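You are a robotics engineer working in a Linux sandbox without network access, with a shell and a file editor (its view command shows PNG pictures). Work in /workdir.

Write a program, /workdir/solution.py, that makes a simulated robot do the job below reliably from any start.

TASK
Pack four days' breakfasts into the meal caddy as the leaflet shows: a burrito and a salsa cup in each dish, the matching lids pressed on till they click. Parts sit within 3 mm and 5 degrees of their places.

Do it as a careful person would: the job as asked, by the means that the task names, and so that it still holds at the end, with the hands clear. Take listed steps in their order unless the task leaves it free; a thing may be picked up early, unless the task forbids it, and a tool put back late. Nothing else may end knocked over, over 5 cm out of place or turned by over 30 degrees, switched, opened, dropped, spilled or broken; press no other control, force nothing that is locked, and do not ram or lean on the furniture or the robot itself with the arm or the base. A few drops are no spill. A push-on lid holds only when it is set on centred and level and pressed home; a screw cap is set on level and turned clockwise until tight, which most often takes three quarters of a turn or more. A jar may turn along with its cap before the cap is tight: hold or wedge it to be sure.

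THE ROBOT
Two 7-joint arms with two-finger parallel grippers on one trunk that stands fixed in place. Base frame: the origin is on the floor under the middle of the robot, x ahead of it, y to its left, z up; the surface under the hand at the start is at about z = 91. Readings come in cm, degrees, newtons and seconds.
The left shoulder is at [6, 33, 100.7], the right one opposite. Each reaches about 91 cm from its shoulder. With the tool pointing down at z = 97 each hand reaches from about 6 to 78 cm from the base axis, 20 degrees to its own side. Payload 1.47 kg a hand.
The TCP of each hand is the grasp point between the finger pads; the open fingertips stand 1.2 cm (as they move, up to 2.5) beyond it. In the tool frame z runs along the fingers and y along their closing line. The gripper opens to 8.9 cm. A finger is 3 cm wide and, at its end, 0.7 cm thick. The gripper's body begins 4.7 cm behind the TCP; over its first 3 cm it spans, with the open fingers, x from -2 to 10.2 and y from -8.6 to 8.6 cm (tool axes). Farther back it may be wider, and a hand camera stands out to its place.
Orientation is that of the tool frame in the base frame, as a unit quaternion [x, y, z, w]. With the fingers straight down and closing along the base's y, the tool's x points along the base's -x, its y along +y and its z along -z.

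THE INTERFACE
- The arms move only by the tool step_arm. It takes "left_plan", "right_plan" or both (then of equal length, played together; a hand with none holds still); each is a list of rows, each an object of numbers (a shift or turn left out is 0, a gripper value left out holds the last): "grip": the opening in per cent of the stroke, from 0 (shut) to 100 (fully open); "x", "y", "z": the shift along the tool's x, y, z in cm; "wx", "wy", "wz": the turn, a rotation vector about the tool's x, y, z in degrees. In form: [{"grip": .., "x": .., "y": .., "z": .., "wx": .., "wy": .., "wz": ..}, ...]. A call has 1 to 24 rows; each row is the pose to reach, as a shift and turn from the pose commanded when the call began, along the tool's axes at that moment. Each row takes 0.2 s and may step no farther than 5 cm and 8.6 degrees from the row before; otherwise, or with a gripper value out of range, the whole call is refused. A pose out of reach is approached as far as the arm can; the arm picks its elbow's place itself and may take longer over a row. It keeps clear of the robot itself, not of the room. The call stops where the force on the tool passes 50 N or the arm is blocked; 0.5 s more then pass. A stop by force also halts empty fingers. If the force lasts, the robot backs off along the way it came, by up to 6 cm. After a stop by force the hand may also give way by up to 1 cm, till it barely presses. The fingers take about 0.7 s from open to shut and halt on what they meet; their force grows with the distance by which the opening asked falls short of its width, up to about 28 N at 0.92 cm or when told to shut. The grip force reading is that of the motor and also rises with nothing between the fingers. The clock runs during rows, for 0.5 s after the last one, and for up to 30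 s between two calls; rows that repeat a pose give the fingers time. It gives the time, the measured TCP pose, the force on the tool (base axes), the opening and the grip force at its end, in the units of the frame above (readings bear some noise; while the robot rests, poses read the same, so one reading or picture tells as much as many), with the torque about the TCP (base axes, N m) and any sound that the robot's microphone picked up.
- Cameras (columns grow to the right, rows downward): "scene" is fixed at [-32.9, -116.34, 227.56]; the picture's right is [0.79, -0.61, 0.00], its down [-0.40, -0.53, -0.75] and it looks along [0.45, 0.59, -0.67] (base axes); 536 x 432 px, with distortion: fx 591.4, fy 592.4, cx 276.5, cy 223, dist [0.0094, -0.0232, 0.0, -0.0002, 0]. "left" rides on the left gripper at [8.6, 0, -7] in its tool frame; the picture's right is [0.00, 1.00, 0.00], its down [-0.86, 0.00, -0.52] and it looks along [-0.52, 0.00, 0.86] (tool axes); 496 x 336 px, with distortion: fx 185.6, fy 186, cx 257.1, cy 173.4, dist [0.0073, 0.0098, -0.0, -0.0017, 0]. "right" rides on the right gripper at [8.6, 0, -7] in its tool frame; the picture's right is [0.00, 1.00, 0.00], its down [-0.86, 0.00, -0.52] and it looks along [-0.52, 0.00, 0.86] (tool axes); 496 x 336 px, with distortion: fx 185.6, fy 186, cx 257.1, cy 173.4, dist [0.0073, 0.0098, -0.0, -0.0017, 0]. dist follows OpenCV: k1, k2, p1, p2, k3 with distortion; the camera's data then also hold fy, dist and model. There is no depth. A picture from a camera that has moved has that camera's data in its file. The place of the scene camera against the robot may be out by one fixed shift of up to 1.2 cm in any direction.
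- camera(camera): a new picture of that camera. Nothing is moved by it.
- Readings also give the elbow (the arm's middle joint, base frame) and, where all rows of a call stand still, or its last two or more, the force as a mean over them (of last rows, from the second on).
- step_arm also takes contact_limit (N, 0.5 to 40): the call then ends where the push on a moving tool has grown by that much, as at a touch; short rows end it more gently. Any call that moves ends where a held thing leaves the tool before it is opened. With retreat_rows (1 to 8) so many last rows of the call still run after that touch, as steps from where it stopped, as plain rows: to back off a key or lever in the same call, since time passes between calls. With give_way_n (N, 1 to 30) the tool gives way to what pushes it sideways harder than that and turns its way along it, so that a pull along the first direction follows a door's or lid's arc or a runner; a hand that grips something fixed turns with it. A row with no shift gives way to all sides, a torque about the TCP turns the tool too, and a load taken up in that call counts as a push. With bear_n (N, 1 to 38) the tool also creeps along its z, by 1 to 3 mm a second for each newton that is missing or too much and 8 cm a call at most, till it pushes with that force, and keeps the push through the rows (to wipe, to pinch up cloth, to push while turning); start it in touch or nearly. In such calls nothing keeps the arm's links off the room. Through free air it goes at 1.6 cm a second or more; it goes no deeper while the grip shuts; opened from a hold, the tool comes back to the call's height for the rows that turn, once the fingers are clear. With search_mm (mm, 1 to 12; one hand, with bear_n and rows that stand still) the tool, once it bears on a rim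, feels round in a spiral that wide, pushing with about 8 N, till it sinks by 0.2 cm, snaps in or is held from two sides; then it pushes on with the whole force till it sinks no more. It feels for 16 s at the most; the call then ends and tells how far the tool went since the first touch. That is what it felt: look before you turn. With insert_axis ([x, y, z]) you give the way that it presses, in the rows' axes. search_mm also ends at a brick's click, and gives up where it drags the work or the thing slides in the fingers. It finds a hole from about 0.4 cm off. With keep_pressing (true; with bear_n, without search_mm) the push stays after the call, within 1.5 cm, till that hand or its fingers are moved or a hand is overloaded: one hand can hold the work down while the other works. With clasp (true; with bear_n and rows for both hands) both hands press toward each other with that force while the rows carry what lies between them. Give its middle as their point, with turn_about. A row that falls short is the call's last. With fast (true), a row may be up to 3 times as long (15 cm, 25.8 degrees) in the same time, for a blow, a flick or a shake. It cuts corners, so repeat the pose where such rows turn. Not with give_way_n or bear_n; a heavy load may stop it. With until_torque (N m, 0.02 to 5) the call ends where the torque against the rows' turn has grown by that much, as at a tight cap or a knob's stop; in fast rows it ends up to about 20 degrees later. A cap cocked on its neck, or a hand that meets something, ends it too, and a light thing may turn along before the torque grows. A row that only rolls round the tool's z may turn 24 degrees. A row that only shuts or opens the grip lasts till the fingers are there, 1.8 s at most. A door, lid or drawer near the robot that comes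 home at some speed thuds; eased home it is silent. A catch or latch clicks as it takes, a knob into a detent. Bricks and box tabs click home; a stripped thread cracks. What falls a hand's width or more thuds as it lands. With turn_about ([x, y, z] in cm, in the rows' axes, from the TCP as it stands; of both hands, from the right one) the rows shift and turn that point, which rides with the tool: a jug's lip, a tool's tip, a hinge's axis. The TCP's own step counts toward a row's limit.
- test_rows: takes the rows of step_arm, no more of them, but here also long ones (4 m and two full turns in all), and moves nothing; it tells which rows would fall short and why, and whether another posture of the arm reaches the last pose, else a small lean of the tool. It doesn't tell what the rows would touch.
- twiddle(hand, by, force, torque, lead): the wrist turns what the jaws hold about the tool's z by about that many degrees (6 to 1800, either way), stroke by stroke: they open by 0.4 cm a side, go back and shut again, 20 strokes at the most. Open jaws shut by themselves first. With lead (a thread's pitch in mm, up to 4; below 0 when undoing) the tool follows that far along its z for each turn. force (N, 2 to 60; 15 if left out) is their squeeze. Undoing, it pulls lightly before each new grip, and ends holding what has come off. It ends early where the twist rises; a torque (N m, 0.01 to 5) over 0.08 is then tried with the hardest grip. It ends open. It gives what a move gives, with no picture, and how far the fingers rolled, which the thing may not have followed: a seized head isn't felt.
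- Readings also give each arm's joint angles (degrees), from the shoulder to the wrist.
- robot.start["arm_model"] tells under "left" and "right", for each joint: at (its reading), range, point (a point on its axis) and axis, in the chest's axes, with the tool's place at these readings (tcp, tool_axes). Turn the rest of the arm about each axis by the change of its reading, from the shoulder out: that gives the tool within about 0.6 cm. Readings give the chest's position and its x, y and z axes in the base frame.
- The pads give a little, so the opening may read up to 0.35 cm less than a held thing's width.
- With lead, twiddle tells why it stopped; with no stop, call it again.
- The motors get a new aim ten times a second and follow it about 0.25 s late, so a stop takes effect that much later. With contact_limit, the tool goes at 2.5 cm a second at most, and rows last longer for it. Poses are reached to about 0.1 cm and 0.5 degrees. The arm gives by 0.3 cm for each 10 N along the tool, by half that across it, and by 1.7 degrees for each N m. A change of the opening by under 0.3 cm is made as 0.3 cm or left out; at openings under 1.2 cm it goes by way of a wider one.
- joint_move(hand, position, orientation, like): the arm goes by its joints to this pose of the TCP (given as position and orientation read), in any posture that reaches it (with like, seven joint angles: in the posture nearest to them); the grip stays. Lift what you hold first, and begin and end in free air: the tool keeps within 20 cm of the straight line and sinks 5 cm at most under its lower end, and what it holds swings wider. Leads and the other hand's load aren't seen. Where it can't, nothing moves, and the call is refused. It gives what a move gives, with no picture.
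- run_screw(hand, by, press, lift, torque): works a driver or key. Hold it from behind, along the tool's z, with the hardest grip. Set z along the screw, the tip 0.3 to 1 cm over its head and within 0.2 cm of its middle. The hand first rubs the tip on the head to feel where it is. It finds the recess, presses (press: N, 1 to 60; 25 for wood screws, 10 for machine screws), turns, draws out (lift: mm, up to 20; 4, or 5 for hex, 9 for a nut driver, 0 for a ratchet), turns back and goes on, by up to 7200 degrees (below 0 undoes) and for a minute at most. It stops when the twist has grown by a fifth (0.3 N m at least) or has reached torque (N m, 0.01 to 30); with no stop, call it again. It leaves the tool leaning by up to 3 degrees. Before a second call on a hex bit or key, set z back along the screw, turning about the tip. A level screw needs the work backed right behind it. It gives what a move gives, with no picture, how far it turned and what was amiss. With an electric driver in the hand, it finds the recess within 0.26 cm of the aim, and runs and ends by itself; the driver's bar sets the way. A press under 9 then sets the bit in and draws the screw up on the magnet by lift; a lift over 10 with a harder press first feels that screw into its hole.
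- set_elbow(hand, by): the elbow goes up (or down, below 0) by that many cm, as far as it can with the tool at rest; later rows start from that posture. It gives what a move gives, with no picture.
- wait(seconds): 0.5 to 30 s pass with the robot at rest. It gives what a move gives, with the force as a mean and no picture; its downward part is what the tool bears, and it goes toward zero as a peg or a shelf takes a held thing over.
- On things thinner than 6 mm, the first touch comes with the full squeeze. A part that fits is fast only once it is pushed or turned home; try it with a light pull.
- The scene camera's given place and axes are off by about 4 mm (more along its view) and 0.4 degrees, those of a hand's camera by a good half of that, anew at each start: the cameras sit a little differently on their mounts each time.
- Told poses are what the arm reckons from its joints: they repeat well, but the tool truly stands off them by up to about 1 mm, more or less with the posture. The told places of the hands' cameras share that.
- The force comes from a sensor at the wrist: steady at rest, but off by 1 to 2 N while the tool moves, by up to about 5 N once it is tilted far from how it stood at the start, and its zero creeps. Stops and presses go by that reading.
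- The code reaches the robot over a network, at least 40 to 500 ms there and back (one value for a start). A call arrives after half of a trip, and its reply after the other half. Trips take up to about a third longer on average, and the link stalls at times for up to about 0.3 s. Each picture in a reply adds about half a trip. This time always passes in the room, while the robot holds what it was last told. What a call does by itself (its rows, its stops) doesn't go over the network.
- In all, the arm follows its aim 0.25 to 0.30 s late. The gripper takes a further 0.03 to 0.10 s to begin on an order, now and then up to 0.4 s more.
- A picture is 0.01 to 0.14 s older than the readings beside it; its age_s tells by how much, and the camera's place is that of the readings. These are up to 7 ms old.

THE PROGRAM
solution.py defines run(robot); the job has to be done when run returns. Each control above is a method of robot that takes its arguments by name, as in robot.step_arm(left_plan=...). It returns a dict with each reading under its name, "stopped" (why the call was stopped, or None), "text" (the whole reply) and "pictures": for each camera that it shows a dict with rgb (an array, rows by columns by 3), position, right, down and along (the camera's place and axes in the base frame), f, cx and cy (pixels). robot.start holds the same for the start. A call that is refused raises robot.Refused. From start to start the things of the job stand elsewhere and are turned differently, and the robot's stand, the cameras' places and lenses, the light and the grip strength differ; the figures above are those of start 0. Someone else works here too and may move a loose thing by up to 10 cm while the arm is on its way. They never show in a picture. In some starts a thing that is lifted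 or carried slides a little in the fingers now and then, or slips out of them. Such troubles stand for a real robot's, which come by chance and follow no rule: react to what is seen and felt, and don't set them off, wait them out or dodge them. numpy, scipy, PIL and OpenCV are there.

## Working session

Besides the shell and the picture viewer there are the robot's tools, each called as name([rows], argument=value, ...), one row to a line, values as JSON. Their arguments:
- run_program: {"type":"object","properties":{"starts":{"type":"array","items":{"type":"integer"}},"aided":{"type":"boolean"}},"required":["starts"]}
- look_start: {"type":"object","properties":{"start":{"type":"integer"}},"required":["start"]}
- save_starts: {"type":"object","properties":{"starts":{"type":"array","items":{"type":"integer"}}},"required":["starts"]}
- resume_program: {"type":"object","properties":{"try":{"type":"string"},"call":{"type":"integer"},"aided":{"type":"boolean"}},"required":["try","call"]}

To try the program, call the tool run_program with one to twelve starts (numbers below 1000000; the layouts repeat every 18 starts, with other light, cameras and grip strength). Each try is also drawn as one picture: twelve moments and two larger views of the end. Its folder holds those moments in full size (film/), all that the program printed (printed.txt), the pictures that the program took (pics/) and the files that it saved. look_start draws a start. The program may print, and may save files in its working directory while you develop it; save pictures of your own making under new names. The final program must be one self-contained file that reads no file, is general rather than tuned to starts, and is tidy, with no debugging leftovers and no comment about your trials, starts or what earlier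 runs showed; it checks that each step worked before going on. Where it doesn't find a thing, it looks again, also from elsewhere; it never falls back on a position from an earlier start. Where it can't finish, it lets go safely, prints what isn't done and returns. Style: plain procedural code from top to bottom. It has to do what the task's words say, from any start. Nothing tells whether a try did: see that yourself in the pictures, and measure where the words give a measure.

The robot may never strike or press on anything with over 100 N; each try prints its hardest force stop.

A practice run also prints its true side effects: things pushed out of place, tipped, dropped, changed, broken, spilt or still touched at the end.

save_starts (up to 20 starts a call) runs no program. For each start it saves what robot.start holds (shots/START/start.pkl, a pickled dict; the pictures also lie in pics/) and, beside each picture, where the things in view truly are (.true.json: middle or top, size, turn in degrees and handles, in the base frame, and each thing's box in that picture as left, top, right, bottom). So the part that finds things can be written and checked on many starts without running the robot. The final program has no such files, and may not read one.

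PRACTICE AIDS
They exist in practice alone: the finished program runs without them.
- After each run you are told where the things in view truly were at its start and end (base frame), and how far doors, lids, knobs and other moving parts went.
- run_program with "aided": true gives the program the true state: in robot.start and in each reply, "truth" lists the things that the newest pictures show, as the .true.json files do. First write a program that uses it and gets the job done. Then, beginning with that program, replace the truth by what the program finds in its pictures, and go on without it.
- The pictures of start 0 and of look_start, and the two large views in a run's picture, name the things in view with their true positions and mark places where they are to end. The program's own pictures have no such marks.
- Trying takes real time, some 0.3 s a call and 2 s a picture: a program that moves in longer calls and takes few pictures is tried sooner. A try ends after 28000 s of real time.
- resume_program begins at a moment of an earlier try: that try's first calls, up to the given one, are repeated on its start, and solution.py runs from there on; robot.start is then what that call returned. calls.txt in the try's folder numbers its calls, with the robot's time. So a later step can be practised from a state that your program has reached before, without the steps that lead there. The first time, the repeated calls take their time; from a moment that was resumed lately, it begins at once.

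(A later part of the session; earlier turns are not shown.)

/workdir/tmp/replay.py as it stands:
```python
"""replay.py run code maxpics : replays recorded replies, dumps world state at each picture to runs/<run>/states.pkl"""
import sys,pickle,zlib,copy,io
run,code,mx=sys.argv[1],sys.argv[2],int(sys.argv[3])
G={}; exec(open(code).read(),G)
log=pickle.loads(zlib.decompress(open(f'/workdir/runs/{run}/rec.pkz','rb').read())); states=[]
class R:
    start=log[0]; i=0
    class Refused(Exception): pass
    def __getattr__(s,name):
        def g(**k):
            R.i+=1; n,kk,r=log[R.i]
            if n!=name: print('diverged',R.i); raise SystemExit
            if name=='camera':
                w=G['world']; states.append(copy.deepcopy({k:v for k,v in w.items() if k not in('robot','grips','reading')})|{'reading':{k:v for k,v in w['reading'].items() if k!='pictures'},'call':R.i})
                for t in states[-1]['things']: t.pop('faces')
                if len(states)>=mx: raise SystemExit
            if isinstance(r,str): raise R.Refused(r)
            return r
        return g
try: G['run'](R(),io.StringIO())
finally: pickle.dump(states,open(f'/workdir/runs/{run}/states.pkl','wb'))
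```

```bash
cd /workdir && for r in 0 2 8 10; do echo == $r; grep -c . runs/009_start$r/out.txt; grep "PLAN\|RECOVER\|UNREACH" runs/009_start$r/out.txt | sed -e 's/  */ /g' | cut -c1-150 | head -42; done
```

```text
== 0
1322
 31.5 PLAN TUE dish try 1 left cost 0.2 take (57.82 29.13 2.84 y175.4 t0.0) put (44.06 8.27 4.04 y-178.2 t0.0) 
 52.2 PLAN WED dish try 1 left cost 1.5 take (66.13 56.62 3.06 y179.8 t10.0) put (44.67 -0.26 4.26 y2.0 t10.0) 
 61.6 RECOVER RuntimeError: the fingers didn't close on it
 66.0 PLAN WED dish try 2 left cost 1.1 take (61.61 60.99 2.84 y179.8 t0.0) put (44.43 -0.27 4.04 y2.0 t0.0) 
 90.8 PLAN MON dish try 1 left cost 5.1 take (58.66 44.32 2.84 y-178.6 t0.0) put (43.79 17.01 4.04 y-178.0 t0.0) 
 123.6 PLAN THU dish try 1 left cost 0.4 take (58.04 37.24 2.84 y179.9 t0.0) put (44.66 -8.85 4.04 y-178.2 t0.0) 
 172.0 PLAN TUE burrito try 1 left cost 0.2 take (38.76 34.68 3.90 y-177.5 t0.0) put (41.45 8.23 5.10 y-178.3 t0.0) 
 192.6 PLAN MON burrito try 1 left cost 0.3 take (37.74 49.33 3.90 y-177.8 t0.0) put (40.94 16.80 5.10 y-178.3 t0.0) 
 213.7 PLAN WED burrito try 1 left cost 0.4 take (38.15 41.82 3.90 y-175.2 t0.0) put (41.43 -0.31 5.10 y-178.1 t0.0) 
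 234.1 PLAN THU burrito try 1 left cost 0.6 take (37.30 56.56 3.90 y-174.1 t0.0) put (41.77 -8.94 5.10 y-178.0 t0.0) 
 257.4 PLAN MON burrito try 2 left cost 23.7 take (40.94 16.65 5.75 y-178.1 t0.0) put (41.13 16.87 5.75 y-178.4 t0.0) 
 269.5 RECOVER RuntimeError: stopped in row 2 (left hand): the held thing left the tool; the commanded pose is now the measured one
 275.8 PLAN MON burrito try 3 left cost 23.7 take (40.81 16.87 5.75 y-175.9 t0.0) put (41.16 16.93 5.75 y-178.1 t0.0) 
 297.4 PLAN TUE burrito try 2 left cost 23.8 take (41.56 7.87 5.75 y-179.0 t0.0) put (41.38 8.08 5.75 y-177.5 t0.0) 
 327.2 PLAN THU dish try 2 right cost 11.3 take (44.66 -9.65 4.13 y-178.9 t17.0) put (44.61 -8.86 4.04 y-178.1 t0.0) 
 362.0 PLAN THU dish try 3 left cost 1.2 take (44.51 -8.95 4.04 y-178.2 t0.8) put (44.46 -9.03 4.04 y1.7 t0.0) 
 373.5 RECOVER RuntimeError: stopped in row 3 (left hand): the held thing left the tool; the commanded pose is now the measured one
 393.6 PLAN THU dish try 4 left cost 1.2 take (45.32 -9.07 4.04 y2.4 t0.0) put (44.46 -9.03 4.04 y-178.3 t0.0) 
 404.8 RECOVER RuntimeError: the fingers met something on the way down
 424.4 PLAN THU dish try 5 left cost 1.2 take (45.08 -8.74 4.04 y3.7 t0.0) put (44.47 -9.03 4.04 y-178.3 t0.0) 
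 513.9 PLAN THU burrito try 2 right cost 3.5 take (47.91 -8.73 5.95 y-176.4 t0.0) put (42.12 -9.03 5.10 y179.9 t0.0) 
 584.7 PLAN THU burrito try 3 right cost 0.8 take (42.69 -9.26 6.52 y-179.1 t0.4) put (41.46 -9.10 5.33 y-178.7 t10.0) 
 653.1 PLAN THU burrito try 4 right cost 0.4 take (43.16 -9.22 6.38 y-179.1 t9.5) put (41.84 -9.23 5.10 y-178.2 t0.0) 
 724.7 PLAN THU burrito try 5 right cost 0.8 take (43.17 -9.36 6.26 y-177.9 t8.4) put (41.89 -9.24 5.10 y-178.2 t0.0) 
 795.3 PLAN THU burrito try 6 right cost 0.4 take (42.93 -9.28 6.41 y-178.9 t7.8) put (41.88 -9.22 5.10 y-178.3 t0.0) 
 865.8 PLAN THU burrito try 7 right cost 0.8 take (42.77 -9.35 6.48 y-178.7 t0.3) put (41.51 -9.22 5.33 y-178.2 t10.0) 
 935.1 PLAN THU burrito try 8 right cost 0.4 take (42.97 -9.29 6.32 y-178.7 t8.1) put (41.87 -9.22 5.10 y-178.2 t0.0) 
1005.9 PLAN THU burrito try 9 right cost 0.8 take (42.70 -9.37 6.50 y-178.8 t0.3) put (41.54 -9.24 5.33 y-178.2 t10.0) 
1075.1 PLAN THU burrito try 10 right cost 0.8 take (42.54 -9.40 6.52 y-177.5 t0.1) put (41.51 -9.22 5.33 y-178.2 t10.0) 
1152.0 PLAN TUE burrito try 3 left cost 23.8 take (41.34 7.79 5.75 y-177.7 t0.0) put (41.47 8.27 5.75 y-178.4 t0.0) 
1174.8 PLAN TUE burrito try 4 left cost 0.5 take (41.43 7.80 7.09 y-177.9 t1.1) put (41.46 8.17 5.10 y-178.3 t0.0) 
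1183.6 RECOVER RuntimeError: the fingers didn't close on it
1198.3 PLAN THU dish try 6 right cost 4.8 take (44.69 -9.28 4.04 y-176.3 t0.0) put (44.56 -8.89 4.04 y-178.1 t0.0) 
1229.8 PLAN THU dish try 7 right cost 12.2 take (44.49 -9.87 4.01 y-177.7 t15.5) put (44.44 -9.03 4.04 y-178.3 t0.0) 
1237.3 RECOVER RuntimeError: the fingers met something on the way down
1244.3 PLAN THU dish try 8 right cost 7.9 take (44.54 -8.85 4.00 y-178.4 t12.2) put (44.47 -9.06 4.04 y-178.3 t0.0) 
1251.9 RECOVER RuntimeError: the fingers met something on the way down
1262.1 PLAN THU dish try 10 right cost 14.2 take (44.55 -9.78 4.16 y-175.3 t16.8) put (44.67 -9.04 4.26 y-178.3 t10.0) 
1298.4 UNREACHABLE left hand would fall short: row 2, 3 (row 2: the arm is stretched; short by 4.1 cm and 4.0 degrees; another posture of the arm reac
1298.4 UNREACHABLE left hand would fall short: row 2, 3 (row 2: the arm is stretched; short by 4.3 cm and 3.0 degrees; another posture of the arm reac
1298.4 PLAN TUE cup try 1 right cost 0.1 take (39.75 -20.09 4.54 y-164.2 t0.0) put (50.44 8.29 6.14 y-148.3 t0.0) 
1323.2 RECOVER RuntimeError: the arm fell short
== 2
959
 33.0 PLAN TUE dish try 1 left cost 0.8 take (65.78 20.20 3.06 y179.9 t10.0) put (61.10 -2.89 4.26 y-169.8 t10.0) 
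 53.7 PLAN MON dish try 1 left cost 0.8 take (70.48 51.68 3.06 y171.5 t10.0) put (59.59 5.57 4.26 y-169.9 t10.0) 
 78.1 PLAN THU dish try 1 left cost 15.6 take (67.81 29.48 3.28 y173.6 t39.0) put (61.39 -20.30 4.48 y-169.9 t39.0) 
 82.7 PLAN WED dish try 1 left cost 16.7 take (75.89 39.46 3.19 y166.5 t18.0) put (41.03 5.15 3.19 y90.0 t18.0) RELAY
 110.8 PLAN WED dish try 2 right cost 0.4 take (41.04 4.57 2.84 y-89.7 t0.0) put (62.82 -11.26 4.04 y-169.8 t0.0) 
 137.7 RECOVER RuntimeError: the arm fell short
 140.1 RECOVER RuntimeError: the arm fell short
 142.7 RECOVER RuntimeError: the arm fell short
 145.2 RECOVER RuntimeError: the arm fell short
 147.8 RECOVER RuntimeError: the arm fell short
 150.3 RECOVER RuntimeError: the arm fell short
 152.7 RECOVER RuntimeError: the arm fell short
 155.3 RECOVER RuntimeError: the arm fell short
 158.0 RECOVER RuntimeError: the arm fell short
 159.2 RECOVER RuntimeError: the arm fell short
 160.2 RECOVER RuntimeError: the arm fell short
 161.2 RECOVER RuntimeError: the arm fell short
 162.2 RECOVER RuntimeError: the arm fell short
 163.2 RECOVER RuntimeError: the arm fell short
 164.2 RECOVER RuntimeError: the arm fell short
 170.8 PLAN MON burrito try 7 left cost 0.3 take (45.71 38.55 3.90 y177.7 t0.0) put (57.19 5.14 5.23 y-169.9 t1.0) 
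 191.0 PLAN TUE burrito try 1 left cost 0.7 take (45.34 31.15 4.13 y-178.4 t10.0) put (58.26 -3.39 5.33 y-169.6 t10.0) 
 213.7 RECOVER RuntimeError: the arm fell short
 214.7 RECOVER RuntimeError: the arm fell short
 215.7 RECOVER RuntimeError: the arm fell short
 216.7 RECOVER RuntimeError: the arm fell short
 217.7 RECOVER RuntimeError: the arm fell short
 218.8 RECOVER RuntimeError: the arm fell short
 219.8 RECOVER RuntimeError: the arm fell short
 220.8 RECOVER RuntimeError: the arm fell short
 221.8 RECOVER RuntimeError: the arm fell short
 227.4 UNREACHABLE right hand would fall short: row 2, 3 (row 2: the arm is stretched; short by 5.1 cm and 1.0 degrees; another posture of the arm rea
 227.4 PLAN WED burrito try 10 left cost 3.0 take (45.50 23.90 4.31 y179.5 t25.0) put (59.87 -11.75 5.51 y-170.1 t25.0) 
 259.4 PLAN TUE burrito try 2 right cost 0.3 take (58.38 -3.70 6.56 y-169.5 t1.8) put (58.65 -3.36 5.10 y-169.8 t0.0) 
 271.1 RECOVER RuntimeError: the fingers didn't close on it
 277.6 PLAN WED cup try 1 right cost 0.5 take (52.25 -34.43 4.76 y177.6 t10.0) put (68.87 -10.19 6.36 y-155.0 t10.0) 
 299.1 PLAN TUE cup try 1 right cost 1.4 take (42.00 -36.14 4.88 y177.9 t18.0) put (67.00 -1.89 6.48 y-154.6 t18.0) 
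 321.3 PLAN MON cup try 1 right cost 1.6 take (50.93 -43.91 4.88 y162.6 t18.0) put (65.64 6.39 6.48 y-139.9 t18.0) 
 347.3 PLAN WED lid try 1 right cost 0.1 take (68.23 -33.27 3.49 y-179.2 t0.0) put (62.78 -11.20 6.37 y-169.9 t0.0) 
 382.1 RECOVER RuntimeError: stopped in row 1 (right hand): the held thing left the tool; the commanded pose is now the measured one
 384.4 PLAN WED lid try 2 right cost 0.1 take (62.85 -11.20 6.37 y-169.8 t0.0) put (62.78 -11.20 6.37 y-169.9 t0.0) 
 416.6 PLAN WED lid try 3 right cost 0.1 take (62.83 -11.22 6.37 y-170.0 t0.0) put (62.78 -11.20 6.37 y-169.9 t0.0) 
== 8
865
 33.9 PLAN MON dish try 1 left cost 0.3 take (60.05 50.27 2.84 y175.3 t0.0) put (47.50 19.97 4.04 y-179.8 t0.0) 
 44.3 RECOVER RuntimeError: the fingers didn't close on it
 50.5 PLAN MON dish try 2 left cost 2.7 take (67.30 52.43 3.06 y175.4 t10.0) put (47.26 19.97 4.26 y-179.8 t10.0) 
 102.7 PLAN THU dish try 1 left cost 0.4 take (59.77 40.45 2.84 y174.5 t0.0) put (47.58 -5.75 4.04 y-179.8 t0.0) 
 127.0 PLAN TUE dish try 1 left cost 0.9 take (63.47 24.85 2.84 y-87.5 t0.0) put (47.52 11.35 4.04 y-179.5 t0.0) 
 152.3 PLAN WED dish try 1 left cost 1.4 take (63.90 65.86 3.06 y-88.1 t10.0) put (47.35 2.81 4.26 y-179.8 t10.0) 
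 208.1 PLAN MON burrito try 1 left cost 0.2 take (37.58 40.23 3.90 y176.9 t0.0) put (44.71 20.08 5.10 y-179.7 t0.0) 
 231.4 PLAN TUE burrito try 1 left cost 0.2 take (36.94 33.04 3.90 y172.8 t0.0) put (44.89 11.44 5.10 y-179.8 t0.0) 
 255.5 PLAN WED burrito try 1 left cost 0.5 take (38.08 47.59 3.90 y173.6 t0.0) put (44.72 2.83 5.10 y-179.6 t0.0) 
 279.1 PLAN THU burrito try 1 left cost 0.5 take (38.66 54.88 3.90 y177.6 t0.0) put (45.09 -5.68 5.10 y-179.7 t0.0) 
 323.8 PLAN THU dish try 2 right cost 1.2 take (47.65 -5.86 4.06 y-179.6 t3.6) put (47.49 -5.99 4.04 y0.0 t0.0) 
 360.9 PLAN THU dish try 3 right cost 17.8 take (49.52 -6.84 4.30 y-177.7 t20.8) put (49.72 -6.03 4.26 y-180.0 t10.0) 
 366.5 PLAN THU dish try 4 right cost 10.6 take (47.73 -6.37 4.36 y0.4 t18.0) put (47.34 -6.04 4.26 y-179.9 t10.0) 
 403.3 RECOVER RuntimeError: stopped in row 6 (right hand): the held thing left the tool; the commanded pose is now the measured one
 412.5 PLAN THU dish try 5 right cost 3.1 take (47.46 -5.83 4.32 y-179.6 t13.7) put (47.26 -6.00 4.26 y-180.0 t10.0) 
 495.2 PLAN THU dish try 6 right cost 6.1 take (47.57 -6.47 3.97 y-179.4 t10.4) put (47.46 -6.04 4.04 y-180.0 t0.0) 
 551.2 PLAN MON burrito try 2 left cost 0.3 take (44.56 19.07 6.65 y-177.5 t5.3) put (44.71 19.96 5.10 y179.3 t0.0) 
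 572.6 PLAN THU dish try 7 right cost 1.2 take (47.51 -6.09 4.04 y-178.8 t0.0) put (47.48 -5.97 4.04 y0.1 t0.0) 
 608.6 PLAN THU dish try 8 right cost 13.7 take (49.65 -6.66 4.17 y-176.1 t14.8) put (49.99 -6.01 4.04 y-179.9 t0.0) 
 612.7 PLAN THU dish try 9 right cost 7.1 take (47.55 -6.37 4.35 y0.7 t15.9) put (47.33 -6.01 4.26 y-179.9 t10.0) 
 693.1 PLAN MON burrito try 4 left cost 0.3 take (44.75 19.07 6.70 y-175.0 t8.9) put (44.72 19.96 5.10 y179.4 t0.0) 
 696.8 PLAN TUE burrito try 2 left cost 0.4 take (45.46 11.54 6.33 y-175.5 t9.5) put (44.84 11.26 5.10 y179.8 t0.0) 
 705.9 RECOVER RuntimeError: the fingers didn't close on it
 714.1 PLAN MON burrito try 6 left cost 0.3 take (44.26 19.23 6.84 y179.9 t0.5) put (44.70 20.16 5.10 y180.0 t0.0) 
 724.4 PLAN WED burrito try 2 left cost 6.5 take (44.61 2.96 5.85 y-179.3 t0.9) put (44.83 2.82 5.10 y-179.6 t0.0) 
 752.8 PLAN MON burrito try 8 left cost 0.3 take (44.64 19.37 6.65 y-176.5 t6.1) put (44.69 20.23 5.10 y179.6 t0.0) 
 762.4 RECOVER RuntimeError: the fingers didn't close on it
 776.7 PLAN WED burrito try 3 right cost 0.5 take (45.24 -6.42 4.70 y-179.0 t0.0) put (44.84 2.83 5.10 y-179.6 t0.0) 
 786.5 RECOVER RuntimeError: the fingers met something on the way down
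 792.4 PLAN WED burrito try 4 right cost 0.5 take (45.04 -6.38 4.70 y-179.6 t0.0) put (44.84 2.83 5.10 y-179.6 t0.0) 
 800.3 RECOVER RuntimeError: the fingers met something on the way down
 805.5 PLAN WED burrito try 5 right cost 0.5 take (45.03 -6.36 4.70 y-179.3 t0.0) put (44.84 2.83 5.10 y-179.6 t0.0) 
 813.7 RECOVER RuntimeError: the fingers met something on the way down
 818.8 PLAN WED burrito try 6 right cost 0.5 take (44.99 -6.42 4.70 y-179.5 t0.0) put (44.84 2.83 5.10 y-179.6 t0.0) 
 826.9 RECOVER RuntimeError: the fingers met something on the way down
 832.0 PLAN WED burrito try 7 right cost 0.5 take (45.09 -6.38 4.70 y-179.9 t0.0) put (44.84 2.83 5.10 y-179.6 t0.0) 
 840.1 RECOVER RuntimeError: the fingers met something on the way down
 845.7 PLAN WED burrito try 8 right cost 0.5 take (45.06 -6.38 4.70 y-179.8 t0.0) put (44.84 2.83 5.10 y-179.6 t0.0) 
 854.0 RECOVER RuntimeError: the fingers met something on the way down
 859.2 PLAN WED burrito try 9 right cost 0.5 take (45.12 -6.34 4.70 y-179.6 t0.0) put (44.84 2.83 5.10 y-179.6 t0.0) 
 867.3 RECOVER RuntimeError: the fingers met something on the way down
 872.5 PLAN WED burrito try 10 right cost 0.5 take (45.12 -6.31 4.70 y180.0 t0.0) put (44.84 2.83 5.10 y-179.6 t0.0) 
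== 10
494
 36.5 PLAN MON dish try 1 left cost 1.0 take (61.17 34.70 2.84 y-179.5 t0.0) put (33.38 -4.87 4.04 y-87.9 t0.0) 
 72.7 PLAN WED dish try 1 left cost 1.0 take (59.01 52.96 2.84 y-55.2 t0.0) put (50.53 -4.29 4.04 y91.9 t0.0) 
 105.3 PLAN TUE dish try 1 left cost 1.1 take (53.97 12.88 2.84 y177.9 t0.0) put (41.94 -4.57 4.04 y-87.8 t0.0) 
 141.6 PLAN THU dish try 1 left cost 2.2 take (65.72 24.56 2.84 y-179.8 t0.0) put (59.13 -3.88 4.04 y-87.9 t0.0) 
 199.4 RECOVER RuntimeError: the arm fell short
 199.4 UNREACHABLE left hand would fall short: row 8, 9, 10 (row 8: joint 7 at its end (1 is at the shoulder); short by 5.7 cm and 91.0 degrees; anoth
 201.3 RECOVER RuntimeError: the arm fell short
 201.3 UNREACHABLE left hand would fall short: row 8, 9, 10 (row 8: joint 7 at its end (1 is at the shoulder); short by 5.7 cm and 92.0 degrees; anoth
 203.0 RECOVER RuntimeError: the arm fell short
 203.0 UNREACHABLE left hand would fall short: row 8, 9, 10 (row 8: joint 7 at its end (1 is at the shoulder); short by 5.7 cm and 91.0 degrees; anoth
 204.9 RECOVER RuntimeError: the arm fell short
 204.9 UNREACHABLE left hand would fall short: row 8, 9, 10 (row 8: joint 7 at its end (1 is at the shoulder); short by 5.7 cm and 91.0 degrees; anoth
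 206.8 RECOVER RuntimeError: the arm fell short
 206.8 UNREACHABLE left hand would fall short: row 8, 9, 10 (row 8: joint 7 at its end (1 is at the shoulder); short by 5.7 cm and 91.0 degrees; anoth
 208.7 RECOVER RuntimeError: the arm fell short
 208.7 UNREACHABLE left hand would fall short: row 8, 9, 10 (row 8: joint 7 at its end (1 is at the shoulder); short by 5.7 cm and 91.0 degrees; anoth
 210.5 RECOVER RuntimeError: the arm fell short
 210.5 UNREACHABLE left hand would fall short: row 8, 9, 10 (row 8: joint 7 at its end (1 is at the shoulder); short by 5.7 cm and 92.0 degrees; anoth
 212.7 RECOVER RuntimeError: the arm fell short
 212.7 UNREACHABLE left hand would fall short: row 8, 9, 10 (row 8: joint 7 at its end (1 is at the shoulder); short by 5.7 cm and 91.0 degrees; anoth
 214.4 RECOVER RuntimeError: the arm fell short
 214.4 UNREACHABLE left hand would fall short: row 8, 9, 10 (row 8: joint 7 at its end (1 is at the shoulder); short by 5.7 cm and 91.0 degrees; anoth
 216.2 RECOVER RuntimeError: the arm fell short
 216.2 UNREACHABLE left hand would fall short: row 8, 9, 10 (row 8: joint 7 at its end (1 is at the shoulder); short by 5.7 cm and 91.0 degrees; anoth
 218.0 RECOVER RuntimeError: the arm fell short
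 218.0 UNREACHABLE left hand would fall short: row 8, 9, 10 (row 8: joint 7 at its end (1 is at the shoulder); short by 6.9 cm and 93.0 degrees; anoth
 220.0 RECOVER RuntimeError: the arm fell short
 220.0 UNREACHABLE left hand would fall short: row 8, 9, 10 (row 8: joint 7 at its end (1 is at the shoulder); short by 6.9 cm and 93.0 degrees; anoth
 221.8 RECOVER RuntimeError: the arm fell short
 221.8 UNREACHABLE left hand would fall short: row 8, 9, 10 (row 8: joint 7 at its end (1 is at the shoulder); short by 6.9 cm and 93.0 degrees; anoth
 223.6 RECOVER RuntimeError: the arm fell short
 223.6 UNREACHABLE left hand would fall short: row 8, 9, 10 (row 8: joint 7 at its end (1 is at the shoulder); short by 6.9 cm and 93.0 degrees; anoth
 225.3 RECOVER RuntimeError: the arm fell short
 225.3 UNREACHABLE left hand would fall short: row 8, 9, 10 (row 8: joint 7 at its end (1 is at the shoulder); short by 6.8 cm and 93.0 degrees; anoth
 227.1 RECOVER RuntimeError: the arm fell short
 227.1 UNREACHABLE left hand would fall short: row 8, 9, 10 (row 8: joint 7 at its end (1 is at the shoulder); short by 6.9 cm and 93.0 degrees; anoth
 228.9 RECOVER RuntimeError: the arm fell short
 228.9 UNREACHABLE left hand would fall short: row 8, 9, 10 (row 8: joint 7 at its end (1 is at the shoulder); short by 6.9 cm and 93.0 degrees; anoth
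 230.7 RECOVER RuntimeError: the arm fell short
 230.7 UNREACHABLE left hand would fall short: row 8, 9, 10 (row 8: joint 7 at its end (1 is at the shoulder); short by 6.9 cm and 93.0 degrees; anoth
 232.5 RECOVER RuntimeError: the arm fell short
 232.5 UNREACHABLE left hand would fall short: row 8, 9, 10 (row 8: joint 7 at its end (1 is at the shoulder); short by 6.9 cm and 93.0 degrees; anoth
```

```bash
cd /workdir && cat > tmp/t3.py <<'E'
import pickle,zlib,sys
import numpy as np
for r in (2,0,10,8):
    log=pickle.loads(zlib.decompress(open(f'runs/009_start{r}/rec.pkz','rb').read()))
    print('==',r,len(log)); last=-99; n=0
    for i,e in enumerate(log[1:],1):
        name,k,rep=e
        if isinstance(rep,str): print(i,name,'REFUSED',rep[:200]); continue
        ks=[x for x in rep if 'out of reach' in x]
        bad=ks or (name=='test_rows' and 'every row' not in rep['text'])
        if bad:
            if i-last>12 and n<5:
                n+=1
                hand=[x for x in k if x.endswith('_plan')][0][:-5]
                prev=next(l[2] for l in log[i-1:0:-1] if not isinstance(l[2],str) and hand+'_position' in l[2])
                print(i,name,hand,'t',prev['time_s'],'from',prev[hand+'_position'],prev[hand+'_joint angles'])
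                if ks: print('    to',rep[hand+'_position'],rep[hand+'_joint angles'],len(k[hand+'_plan']),'rows', ks, str(rep[ks[0]])[:400])
                else: print('    ',rep['text'][:400])
            last=i
    del log
E
python3 tmp/t3.py
```

```text
== 2 864
72 step_arm right t 133.9 from [62.72, -11.21, 99.92] [5.6, 28.0, 21.4, 75.9, -10.1, 77.4, 16.8]
    to [62.68, -11.18, 113.55] [17.6, 47.0, 18.0, 19.0, -14.4, 114.2, 14.0] 15 rows ['right hand out of reach, approached as far as the arm can'] row 4 (row 4: the arm is stretched; short by 2.5 cm and 0.0 degrees)
115 step_arm left t 211.3 from [58.34, -3.37, 102.24] [11.3, 32.3, 39.0, 72.1, -29.0, 77.1, 60.0]
    to [58.34, -3.38, 114.29] [32.6, 48.4, 31.1, 18.4, -34.1, 109.0, 49.8] 17 rows ['left hand out of reach, approached as far as the arm can'] row 4 (row 4: the arm is stretched; short by 1.8 cm and 0.0 degrees)
432 step_arm right t 788.1 from [62.74, -3.04, 111.4] [32.7, 48.1, -18.8, 22.7, 13.6, 105.9, 14.8]
    to [62.74, -3.04, 111.4] [32.7, 48.1, -18.8, 22.7, 13.6, 105.9, 14.8] 1 rows ['right hand out of reach, approached as far as the arm can'] row 1 (row 1: the arm is stretched; short by 3.4 cm and 0.0 degrees)
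708 test_rows right t 1248.7 from [44.01, -48.01, 116.04] [-28.3, -34.0, -0.2, 127.0, 16.4, 60.1, -33.4]
     right hand would fall short: row 2 (row 2: the arm is stretched; short by 1.7 cm and 1.0 degrees; another posture of the arm reaches the last pose)
728 test_rows right t 1278.5 from [43.99, -47.95, 115.99] [-27.8, -34.0, -0.6, 127.0, 16.0, 60.1, -33.2]
     right hand would fall short: row 2 (row 2: the arm is stretched; short by 1.0 cm and 1.0 degrees; another posture of the arm reaches the last pose)
== 0 1207
820 test_rows left t 1298.4 from [44.02, 48.0, 116.02] [-28.5, -33.9, 0.0, 126.9, 16.3, 60.2, -33.2]
     left hand would fall short: row 2, 3 (row 2: the arm is stretched; short by 4.1 cm and 4.0 degrees; another posture of the arm reaches the last pose)
834 step_arm right t 1320.2 from [50.47, 8.23, 102.07] [-98.2, -42.8, 113.8, 69.7, 38.7, 90.0, -9.0]
    to [50.14, 9.3, 101.94] [-116.6, -63.3, 117.9, 21.4, 28.9, 116.5, 2.6] 9 rows ['right hand out of reach, approached as far as the arm can'] row 6 (row 6: the arm is stretched; short by 0.5 cm and 8.0 degrees)
== 10 492
93 step_arm left t 197.0 from [59.12, -3.98, 99.83] [24.2, 40.0, 19.3, 56.7, -11.9, 85.4, 132.8]
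    to [59.08, -3.94, 106.63] [32.2, 54.5, 15.2, 18.1, -12.7, 108.1, 130.0] 17 rows ['left hand out of reach, approached as far as the arm can'] row 2 (row 2: the arm is stretched; short by 1.5 cm and 0.0 degrees)
257 test_rows right t 449.7 from [39.37, -5.15, 107.95] [0.6, -34.7, 39.8, 132.7, 3.1, 50.3, 38.3]
     right hand would fall short: row 3 (row 3: the arm is stretched; short by 0.6 cm and 2.0 degrees; another posture of the arm reaches the last pose)
== 8 778
484 test_rows left t 888.5 from [44.01, 48.0, 116.04] [-27.5, -33.8, -0.8, 126.8, 16.0, 60.3, -33.2]
     left hand would fall short: row 2 (row 2: the arm is stretched; short by 3.1 cm and 3.0 degrees; another posture of the arm reaches the last pose)
```

```bash
cd /workdir && tmp/lg 009_start8 50 208 "pic\|tray\|gap" | head -90
```

```text
 50.5 find MON dish True (67.54 52.41 .00 y-94.6 t0.0) .93/1.00 s0.16 e [-.06 .11 0 ] dyaw .4 tilt 0
 50.5 PLAN MON dish try 2 left cost 2.7 take (67.30 52.43 3.06 y175.4 t10.0) put (47.26 19.97 4.26 y-179.8 t10.0) 
 53.9 follow MON dish [-.02 .08 .04] .93/.98 e [.02 .13 0 ] dyaw .4 tilt 0
 53.9 follow THU dish LOST [. 0 .] .18/.40 e [-.03 .03 0 ] dyaw -.1 tilt 0
 53.9 find THU dish False (59.77 40.43 .00 y-95.1 t0.0) .30/.44 .00/.06 .00/.07 .03/.19 .46/1.00 s0.38 e [-.03 .03 0 ] dyaw -.1 tilt 0
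 64.6 held MON dish True [0 -.08 -.01 -.14 0 -.03] .95/1.00 .95/1.00 e [-.01 .02 -.02] dyaw -.5 tilt 0
 64.6 follow caddy [-.08 .03 .01] .89/.93 e [.26 .15 .05] dyaw .2 tilt 0
 70.2 lower .59 touch [.07 .04 -.58 -.2 .3 .24]
 73.0 held MON dish True [0 0 -.01 -.1 0 -.01] .95/1.00 .95/1.00 e [-.05 .05 .03] dyaw -.0 tilt 0
 78.5 lower .72 touch [.18 -.05 -.7 -.05 .09 -.19]
 81.5 held MON dish True [0 . -.01 -.06 0 .03] .95/1.00 .95/1.00 e [.04 .02 0 ] dyaw .1 tilt 0
 87.2 lower .8 touch [.14 -.02 -.79 .32 .26 -.35]
 89.9 held MON dish True [0 . 0 -.04 0 0 ] .95/1.00 .95/1.00 e [.03 .06 .05] dyaw .1 tilt 0
 96.7 lower .02 touch [.01 .03 -.02 -.27 -.24 -.22]
 99.4 put MON dish [-.06 -.11 .09 -.64 .28 .1 ] .59/.68 .95/.99 e [.01 .11 .09] dyaw .3 tilt 0
 102.7 find THU dish True (59.77 40.45 -.00 y-95.5 t0.0) .93/1.00 s0.14 e [-.03 .05 0 ] dyaw -.5 tilt 0
 102.7 PLAN THU dish try 1 left cost .4 take (59.77 40.45 2.84 y174.5 t0.0) put (47.58 -5.75 4.04 y-179.8 t0.0) 
 106.6 follow THU dish [.04 .05 .02] .96/1.00 e [.01 .01 0 ] dyaw -.5 tilt 0
 117.2 held THU dish True [.01 -.06 -.01 -.14 0 .11] .96/1.00 .96/1.00 e [0 .02 .05] dyaw .3 tilt 0
 117.2 follow caddy [.07 -.02 .19] .67/.70 e [.23 .08 .05] dyaw .4 tilt 0
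 124.3 lower -.01 touch [.02 -.02 .01 .01 -.14 -.09]
 127.0 put THU dish [-.08 .03 0 0 0 .01] .96/1.00 e [.1 .03 0 ] dyaw -.5 tilt 0
 127.0 PLAN TUE dish try 1 left cost .9 take (63.47 24.85 2.84 y-87.5 t0.0) put (47.52 11.35 4.04 y-179.5 t0.0) 
 132.1 follow caddy [-.1 -.02 -.41] .73/.80 e [.23 .15 .05] dyaw .1 tilt 0
 132.1 follow TUE dish [-.07 .01 .05] .96/1.00 e [0 .05 0 ] dyaw -.4 tilt 0
 142.9 held TUE dish True [0 -.06 -.01 -.1 0 .05] .96/1.00 .96/1.00 e [.02 .12 -.03] dyaw .1 tilt 0
 142.9 follow caddy [-.02 .08 -.18] .60/.62 e [.3 .17 .05] dyaw -.1 tilt 0
 149.6 lower -.02 touch [-.07 .07 .02 .14 -.04 -.14]
 152.3 follow caddy [.06 -.04 .3 ] .84/.86 e [.27 .11 .05] dyaw .2 tilt 0
 152.3 put TUE dish [-.06 .1 0 0 0 -.12] .96/1.00 e [.05 .07 0 ] dyaw .1 tilt 0
 152.3 PLAN WED dish try 1 left cost 1.4 take (63.90 65.86 3.06 y-88.1 t10.0) put (47.35 2.81 4.26 y-179.8 t10.0) 
 157.5 follow WED dish [-.08 -.15 -.14] .95/1.00 e [.01 .05 0 ] dyaw -.2 tilt 0
 169.5 held WED dish True [.01 -.08 -.01 -.06 0 .09] .95/1.00 .95/1.00 e [.06 .04 .03] dyaw .5 tilt 0
 175.4 lower .56 touch [.04 .02 -.56 .3 -.09 .37]
 178.2 held WED dish True [.01 0 0 -.04 0 .05] .95/1.00 .95/1.00 e [0 .09 -.02] dyaw .1 tilt 0
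 184.0 lower .53 touch [.06 .01 -.53 -.24 .1 .08]
 187.0 held WED dish True [0 . 0 -.03 0 .02] .95/1.00 .95/1.00 e [.04 -.01 -.03] dyaw .1 tilt 0
 192.6 lower .82 touch [.16 -.04 -.8 .01 -.16 -.17]
 195.5 held WED dish True [0 . 0 -.02 0 .01] .95/1.00 .95/1.00 e [0 .01 -.03] dyaw -.0 tilt 0
 202.4 lower -.0 touch [-.01 .06 0 .15 .16 -.39]
 205.2 put WED dish [-.01 -.07 0 0 0 .2 ] .86/.91 e [.02 .1 0 ] dyaw .4 tilt 0
```

```bash
cd /workdir && cat > tmp/t3.py <<'E'
import pickle,zlib,sys,re
import numpy as np
np.set_printoptions(suppress=True,precision=2,linewidth=200)
for r,tmax in ((8,320),(0,255),(10,197),(2,420)):
    log=pickle.loads(zlib.decompress(open(f'runs/009_start{r}/rec.pkz','rb').read()))
    L={}; cur=''
    for l in open(f'runs/009_start{r}/out.txt'):
        w=l.split()
        if w[1]=='PLAN': cur=' '.join(w[2:4])
        if w[1]=='lower' and float(w[0])<tmax: L[float(w[0])]=cur+' '+w[2]
    print('==',r)
    for i,e in enumerate(log[1:],1):
        name,k,rep=e
        if name=='step_arm' and not isinstance(rep,str):
            m=[t for t in L if abs(t-rep['time_s'])<0.06]
            if m:
                h=[x for x in k if x.endswith('_plan')][0][:-5]; p=log[i-1][2]
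                if h+'_torque' not in p: continue
                print(L[m[0]],'dF',np.subtract(rep[h+'_wrist_force'],p[h+'_wrist_force']),'dT',np.subtract(rep[h+'_torque'],p[h+'_torque']),'F0',p[h+'_wrist_force'], 'dt %.1f'%(rep['time_s']-p['time_s']))
    del log
E
python3 tmp/t3.py
```

```text
== 8
MON dish 0.59 dF [-0.8 -0.4  0.3] dT [ 0.04 -0.04  0.02] F0 [0.4, 0.3, -0.4] dt 2.2
MON dish 0.72 dF [-1.  -0.4  0.3] dT [ 0.01 -0.06 -0.03] F0 [0.2, 0.0, -0.2] dt 2.0
MON dish 0.8 dF [-0.7  0.   0.8] dT [ 0.01 -0.01  0.  ] F0 [0.1, 0.1, -0.4] dt 2.0
MON dish 0.02 dF [ 0.3 -0.9  0. ] dT [-0.04  0.07 -0.11] F0 [0.0, 0.0, 0.0] dt 3.3
THU dish -0.01 dF [ 0.1 -0.2  0.9] dT [0.   0.06 0.03] F0 [0.3, 0.2, -0.2] dt 3.5
TUE dish -0.02 dF [-0.1 -0.3  1. ] dT [ 0.05 -0.03  0.  ] F0 [0.5, 0.3, -0.2] dt 3.4
WED dish 0.56 dF [0.  0.  0.1] dT [-0.05 -0.01  0.01] F0 [0.3, 0.2, -0.2] dt 2.5
WED dish 0.53 dF [-0.6 -0.4  0.1] dT [-0.01 -0.02  0.04] F0 [0.4, 0.2, -0.2] dt 2.3
WED dish 0.82 dF [-1.4 -0.1  0.6] dT [-0.01 -0.02 -0.05] F0 [0.3, 0.2, -0.3] dt 2.2
WED dish -0.0 dF [0.1 0.3 1.3] dT [-0.07  0.09 -0.01] F0 [0.4, -0.1, -0.1] dt 3.6
MON burrito 0.01 dF [ 0.2  0.1 -0.1] dT [-0.03  0.02  0.  ] F0 [0.0, 0.0, -0.7] dt 2.9
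TUE burrito -0.02 dF [-0.1  0.   0. ] dT [0.01 0.   0.  ] F0 [0.1, 0.2, -0.9] dt 3.6
WED burrito -0.02 dF [-0.1  0.3  0.1] dT [-0.04 -0.03  0.01] F0 [0.3, 0.0, -0.7] dt 3.0
THU burrito 0.04 dF [-0.1  0.  -0.1] dT [-0.01  0.    0.  ] F0 [0.3, 0.1, -0.7] dt 3.0
== 0
TUE dish 0.02 dF [0.4 0.3 0.7] dT [-0.05  0.04 -0.01] F0 [-0.2, -0.2, -0.6] dt 3.2
WED dish 0.27 dF [ 0.3 -0.2 -0.3] dT [ 0.04 -0.03  0.  ] F0 [0.1, 0.3, -0.7] dt 2.9
MON dish 0.58 dF [-0.5 -0.4 -0.1] dT [0.01 0.02 0.01] F0 [0.0, 0.4, -0.7] dt 2.2
MON dish 0.04 dF [0.4 0.1 0.9] dT [0.02 0.08 0.  ] F0 [0.0, 0.0, -0.8] dt 3.3
THU dish 0.55 dF [ 0.   0.  -0.1] dT [0.01 0.01 0.  ] F0 [0.2, 0.1, -0.8] dt 2.3
THU dish 0.6 dF [-0.6  0.1 -0.3] dT [-0.01  0.03  0.  ] F0 [0.0, 0.0, -0.5] dt 2.2
THU dish 0.63 dF [-1.   0.4  0.4] dT [-0.02 -0.02  0.02] F0 [0.1, 0.0, -0.7] dt 2.1
THU dish 0.0 dF [ 0.4 -0.2  0.7] dT [0.01 0.08 0.01] F0 [0.0, 0.3, -0.8] dt 3.3
TUE burrito -0.01 dF [-0.2  0.2 -0.2] dT [-0.02 -0.03  0.  ] F0 [-0.1, 0.0, -1.4] dt 2.8
MON burrito -0.0 dF [-0.3 -0.2  0. ] dT [ 0.03 -0.05 -0.01] F0 [0.1, 0.2, -1.3] dt 2.8
WED burrito -0.03 dF [ 0.  -0.1  0.2] dT [ 0.02  0.01 -0.01] F0 [-0.2, 0.3, -1.4] dt 3.0
== 10
MON dish 0.62 dF [ 0.   0.1 -0.1] dT [ 0.   -0.01  0.01] F0 [0.1, -0.2, -0.7] dt 2.7
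MON dish 0.01 dF [-0.8  0.8  1.1] dT [-0.23 -0.12 -0.03] F0 [0.0, -0.6, -0.6] dt 3.7
WED dish 0.02 dF [-0.6  0.   1. ] dT [ 0.06 -0.08  0.01] F0 [0.1, -0.5, -0.6] dt 3.6
TUE dish 0.6 dF [ 0.6 -0.8  0. ] dT [0.02 0.   0.08] F0 [-0.1, 0.1, -0.1] dt 2.5
TUE dish -0.01 dF [-0.4  0.2  1. ] dT [-0.03 -0.07  0.  ] F0 [0.3, 0.0, -0.7] dt 3.6
THU dish 0.59 dF [ 0.4 -1.2  0.6] dT [ 0.02  0.02 -0.04] F0 [-0.3, 0.1, -0.2] dt 2.6
THU dish 0.67 dF [0.1 0.4 0.2] dT [-0.07 -0.02 -0.04] F0 [0.0, -0.2, -0.4] dt 2.6
THU dish 0.78 dF [-0.1  0.3  0.9] dT [0.01 0.   0.  ] F0 [0.1, -0.1, -0.5] dt 2.0
THU dish 0.01 dF [-0.3  0.2  1.4] dT [-0.06 -0.04 -0.02] F0 [0.1, 0.2, -0.8] dt 3.8
== 2
TUE dish 0.0 dF [0.  0.  1.1] dT [ 0.01  0.01 -0.02] F0 [-0.5, 0.1, -1.0] dt 3.4
MON dish 0.0 dF [0.  0.6 1.1] dT [-0.05  0.05 -0.01] F0 [-0.7, -0.2, -1.5] dt 3.3
WED dish 0.03 dF [ 0.3 -0.3  0.7] dT [-0.1   0.04  0.02] F0 [0.5, 1.2, 0.1] dt 3.3
WED dish 0.08 dF [ 0.3 -0.3  0.8] dT [0.03 0.09 0.01] F0 [-0.4, 0.0, -0.5] dt 3.0
MON burrito -0.03 dF [-0.1  0.3  0.3] dT [-0.03 -0.03  0.  ] F0 [-0.1, 0.3, -1.4] dt 2.9
TUE burrito 0.01 dF [ 0.1 -0.1 -0.4] dT [ 0.03  0.02 -0.01] F0 [-0.5, 0.2, -2.0] dt 2.7
WED burrito 0.02 dF [ 0.  -0.1 -0.3] dT [0.02 0.   0.  ] F0 [-0.8, 0.1, -2.4] dt 2.8
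WED cup -0.03 dF [-0.3  0.1  0.5] dT [-0.03 -0.03  0.  ] F0 [-0.3, -0.2, 0.0] dt 3.2
TUE cup -0.03 dF [0.2 0.  1.1] dT [0.   0.02 0.01] F0 [-0.2, -0.2, -0.5] dt 3.5
MON cup -0.07 dF [-0.2 -0.2  1.1] dT [0. 0. 0.] F0 [-0.2, 0.1, -0.4] dt 3.5
WED lid 0.19 dF [ 0.3 -0.5  0.8] dT [0.02 0.09 0.03] F0 [-0.3, 0.2, -0.4] dt 3.1
WED lid -0.03 dF [0.  0.2 0.5] dT [-0.03 -0.01 -0.01] F0 [-0.2, -0.2, -2.6] dt 3.3
```

```bash
cd /workdir && cat tmp/draw.py; (python3 tmp/replay.py 009_start8 tmp/dev009.py 8 >/dev/null; python3 tmp/replay.py 009_start10 tmp/dev009.py 8 > /dev/null; ls -la runs/009_start*/states.pkl runs/009_start*/rec.pkz); python3 - <<'E'
import pickle,zlib
log=pickle.loads(zlib.decompress(open('/workdir/runs/009_start2/rec.pkz','rb').read()))
c=[e for e in log[1:] if e[0]=='camera']
print(len(c)); t=c[60][2]['truth']; print(type(t)); t=t['things'] if isinstance(t,dict) else t
for x in t: print(x)
E
```

```text
import numpy as np, cv2
def overlay(G,view,things,zoom=3,reach=.15,crop=None):
    """G: solution globals"""
    im=cv2.resize(view['rgb'],None,fx=zoom,fy=zoom,interpolation=cv2.INTER_CUBIC); rec=[]; fe=G['find_edges']
    def spy(v,spots,normals,colour,radius):
        m,r=fe(v,spots,normals,colour,radius); rec.append((spots,normals,m)); return m,r
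    G['find_edges']=spy
    for t in things: G['observe_thing'](t,t['pose'],[view],reach)
    G['find_edges']=fe
    for sp,n,m in rec:
        for s,nn,mm in zip(sp,n,m):
            p=lambda q:tuple(np.int32((q+.5)*zoom))
            if np.isnan(mm): cv2.circle(im,p(s),1,(0,0,0),-1)
            elif abs(mm)<1: cv2.circle(im,p(s+nn*mm),1,(0,255,255),-1)
            else: cv2.line(im,p(s),p(s+nn*mm),(255,0,255),1)
    if crop and rec:
        c=np.vstack([r[0] for r in rec]); c=(c.min(0)+c.max(0))/2*zoom; im=cv2.getRectSubPix(im,crop,tuple(map(float,c)))
    elif crop: im=np.zeros((crop[1],crop[0],3),np.uint8)
    return im
def sheet(ims,n,name='/workdir/tmp/a.png'):
    ims=list(ims)+[np.zeros_like(ims[0])]*(-len(ims)%n)
    cv2.imwrite(name,np.vstack([np.hstack(ims[i:i+n]) for i in range(0,len(ims),n)])[...,::-1])
-rw-r--r-- 1 agent agent 119473411 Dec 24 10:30 runs/009_start0/rec.pkz
-rw-r--r-- 1 agent agent   2736106 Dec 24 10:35 runs/009_start0/states.pkl
-rw-r--r-- 1 agent agent  20168210 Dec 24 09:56 runs/009_start10/rec.pkz
-rw-r--r-- 1 agent agent     50307 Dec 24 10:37 runs/009_start10/states.pkl
-rw-r--r-- 1 agent agent  79951953 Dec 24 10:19 runs/009_start2/rec.pkz
-rw-r--r-- 1 agent agent   1887900 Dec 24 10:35 runs/009_start2/states.pkl
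-rw-r--r-- 1 agent agent  51094771 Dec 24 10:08 runs/009_start8/rec.pkz
-rw-r--r-- 1 agent agent     50505 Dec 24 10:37 runs/009_start8/states.pkl
202
<class 'list'>
{'name': 'meal caddy', 'centre': [61.2, -7.2, 93.2], 'size': [38.1, 22.4, 4.5], 'yaw': -80.0, 'tilt': 0, 'foot_top_z': [91.0, 95.5]}
{'name': 'red burrito dish', 'centre': [59.9, 5.7, 93.3], 'size': [5.4, 18.4, 2.2], 'yaw': -80.0, 'tilt': 0, 'foot_top_z': [92.2, 94.4]}
{'name': 'yellow burrito dish', 'centre': [61.4, -2.8, 93.3], 'size': [5.4, 18.4, 2.2], 'yaw': -80.0, 'tilt': 0, 'foot_top_z': [92.2, 94.4]}
{'name': 'green burrito dish', 'centre': [62.8, -11.2, 93.3], 'size': [5.4, 18.4, 2.2], 'yaw': -80.0, 'tilt': 0, 'foot_top_z': [92.2, 94.4]}
{'name': 'blue burrito dish', 'centre': [63.7, 29.5, 92.1], 'size': [5.4, 18.4, 2.2], 'yaw': -96.0, 'tilt': 0, 'foot_top_z': [91.0, 93.2]}
{'name': 'chilled burrito', 'centre': [45.7, 46.0, 93.2], 'size': [11.2, 4.2, 3.6], 'yaw': 2.0, 'tilt': 0, 'foot_top_z': [91.4, 95.0]}
{'name': 'chilled burrito', 'centre': [57.2, 5.2, 94.4], 'size': [11.2, 4.2, 3.6], 'yaw': 10.0, 'tilt': 0, 'foot_top_z': [92.6, 96.2]}
{'name': 'chilled burrito', 'centre': [58.8, -3.4, 94.4], 'size': [11.2, 4.2, 3.6], 'yaw': 11.0, 'tilt': 0, 'foot_top_z': [92.6, 96.2]}
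{'name': 'chilled burrito', 'centre': [60.0, -11.8, 94.4], 'size': [11.2, 4.2, 3.6], 'yaw': 11.0, 'tilt': 0, 'foot_top_z': [92.6, 96.2]}
{'name': 'red salsa cup', 'centre': [68.9, -10.0, 94.3], 'size': [4.4, 4.4, 3.5], 'yaw': 52.0, 'tilt': 0, 'foot_top_z': [92.6, 96.1]}
{'name': 'green salsa cup', 'centre': [67.5, -1.6, 94.3], 'size': [4.4, 4.4, 3.5], 'yaw': -29.0, 'tilt': 0, 'foot_top_z': [92.6, 96.1]}
{'name': 'red salsa cup', 'centre': [66.1, 6.9, 94.3], 'size': [4.4, 4.4, 3.5], 'yaw': -119.0, 'tilt': 0, 'foot_top_z': [92.6, 96.1]}
{'name': 'green salsa cup', 'centre': [40.3, -55.1, 92.7], 'size': [4.4, 4.4, 3.5], 'yaw': -32.0, 'tilt': 0, 'foot_top_z': [91.0, 94.5]}
{'name': 'red dome lid', 'centre': [67.2, -41.5, 92.7], 'size': [6.0, 19.0, 3.4], 'yaw': -93.0, 'tilt': 0, 'foot_top_z': [91.0, 94.4]}
{'name': 'yellow dome lid', 'centre': [57.1, -63.2, 92.7], 'size': [6.0, 19.0, 3.4], 'yaw': -97.0, 'tilt': 0, 'foot_top_z': [91.0, 94.4]}
{'name': 'green dome lid', 'centre': [62.8, -11.2, 95.5], 'size': [6.0, 19.0, 3.4], 'yaw': -80.0, 'tilt': 0, 'foot_top_z': [93.8, 97.2]}
```

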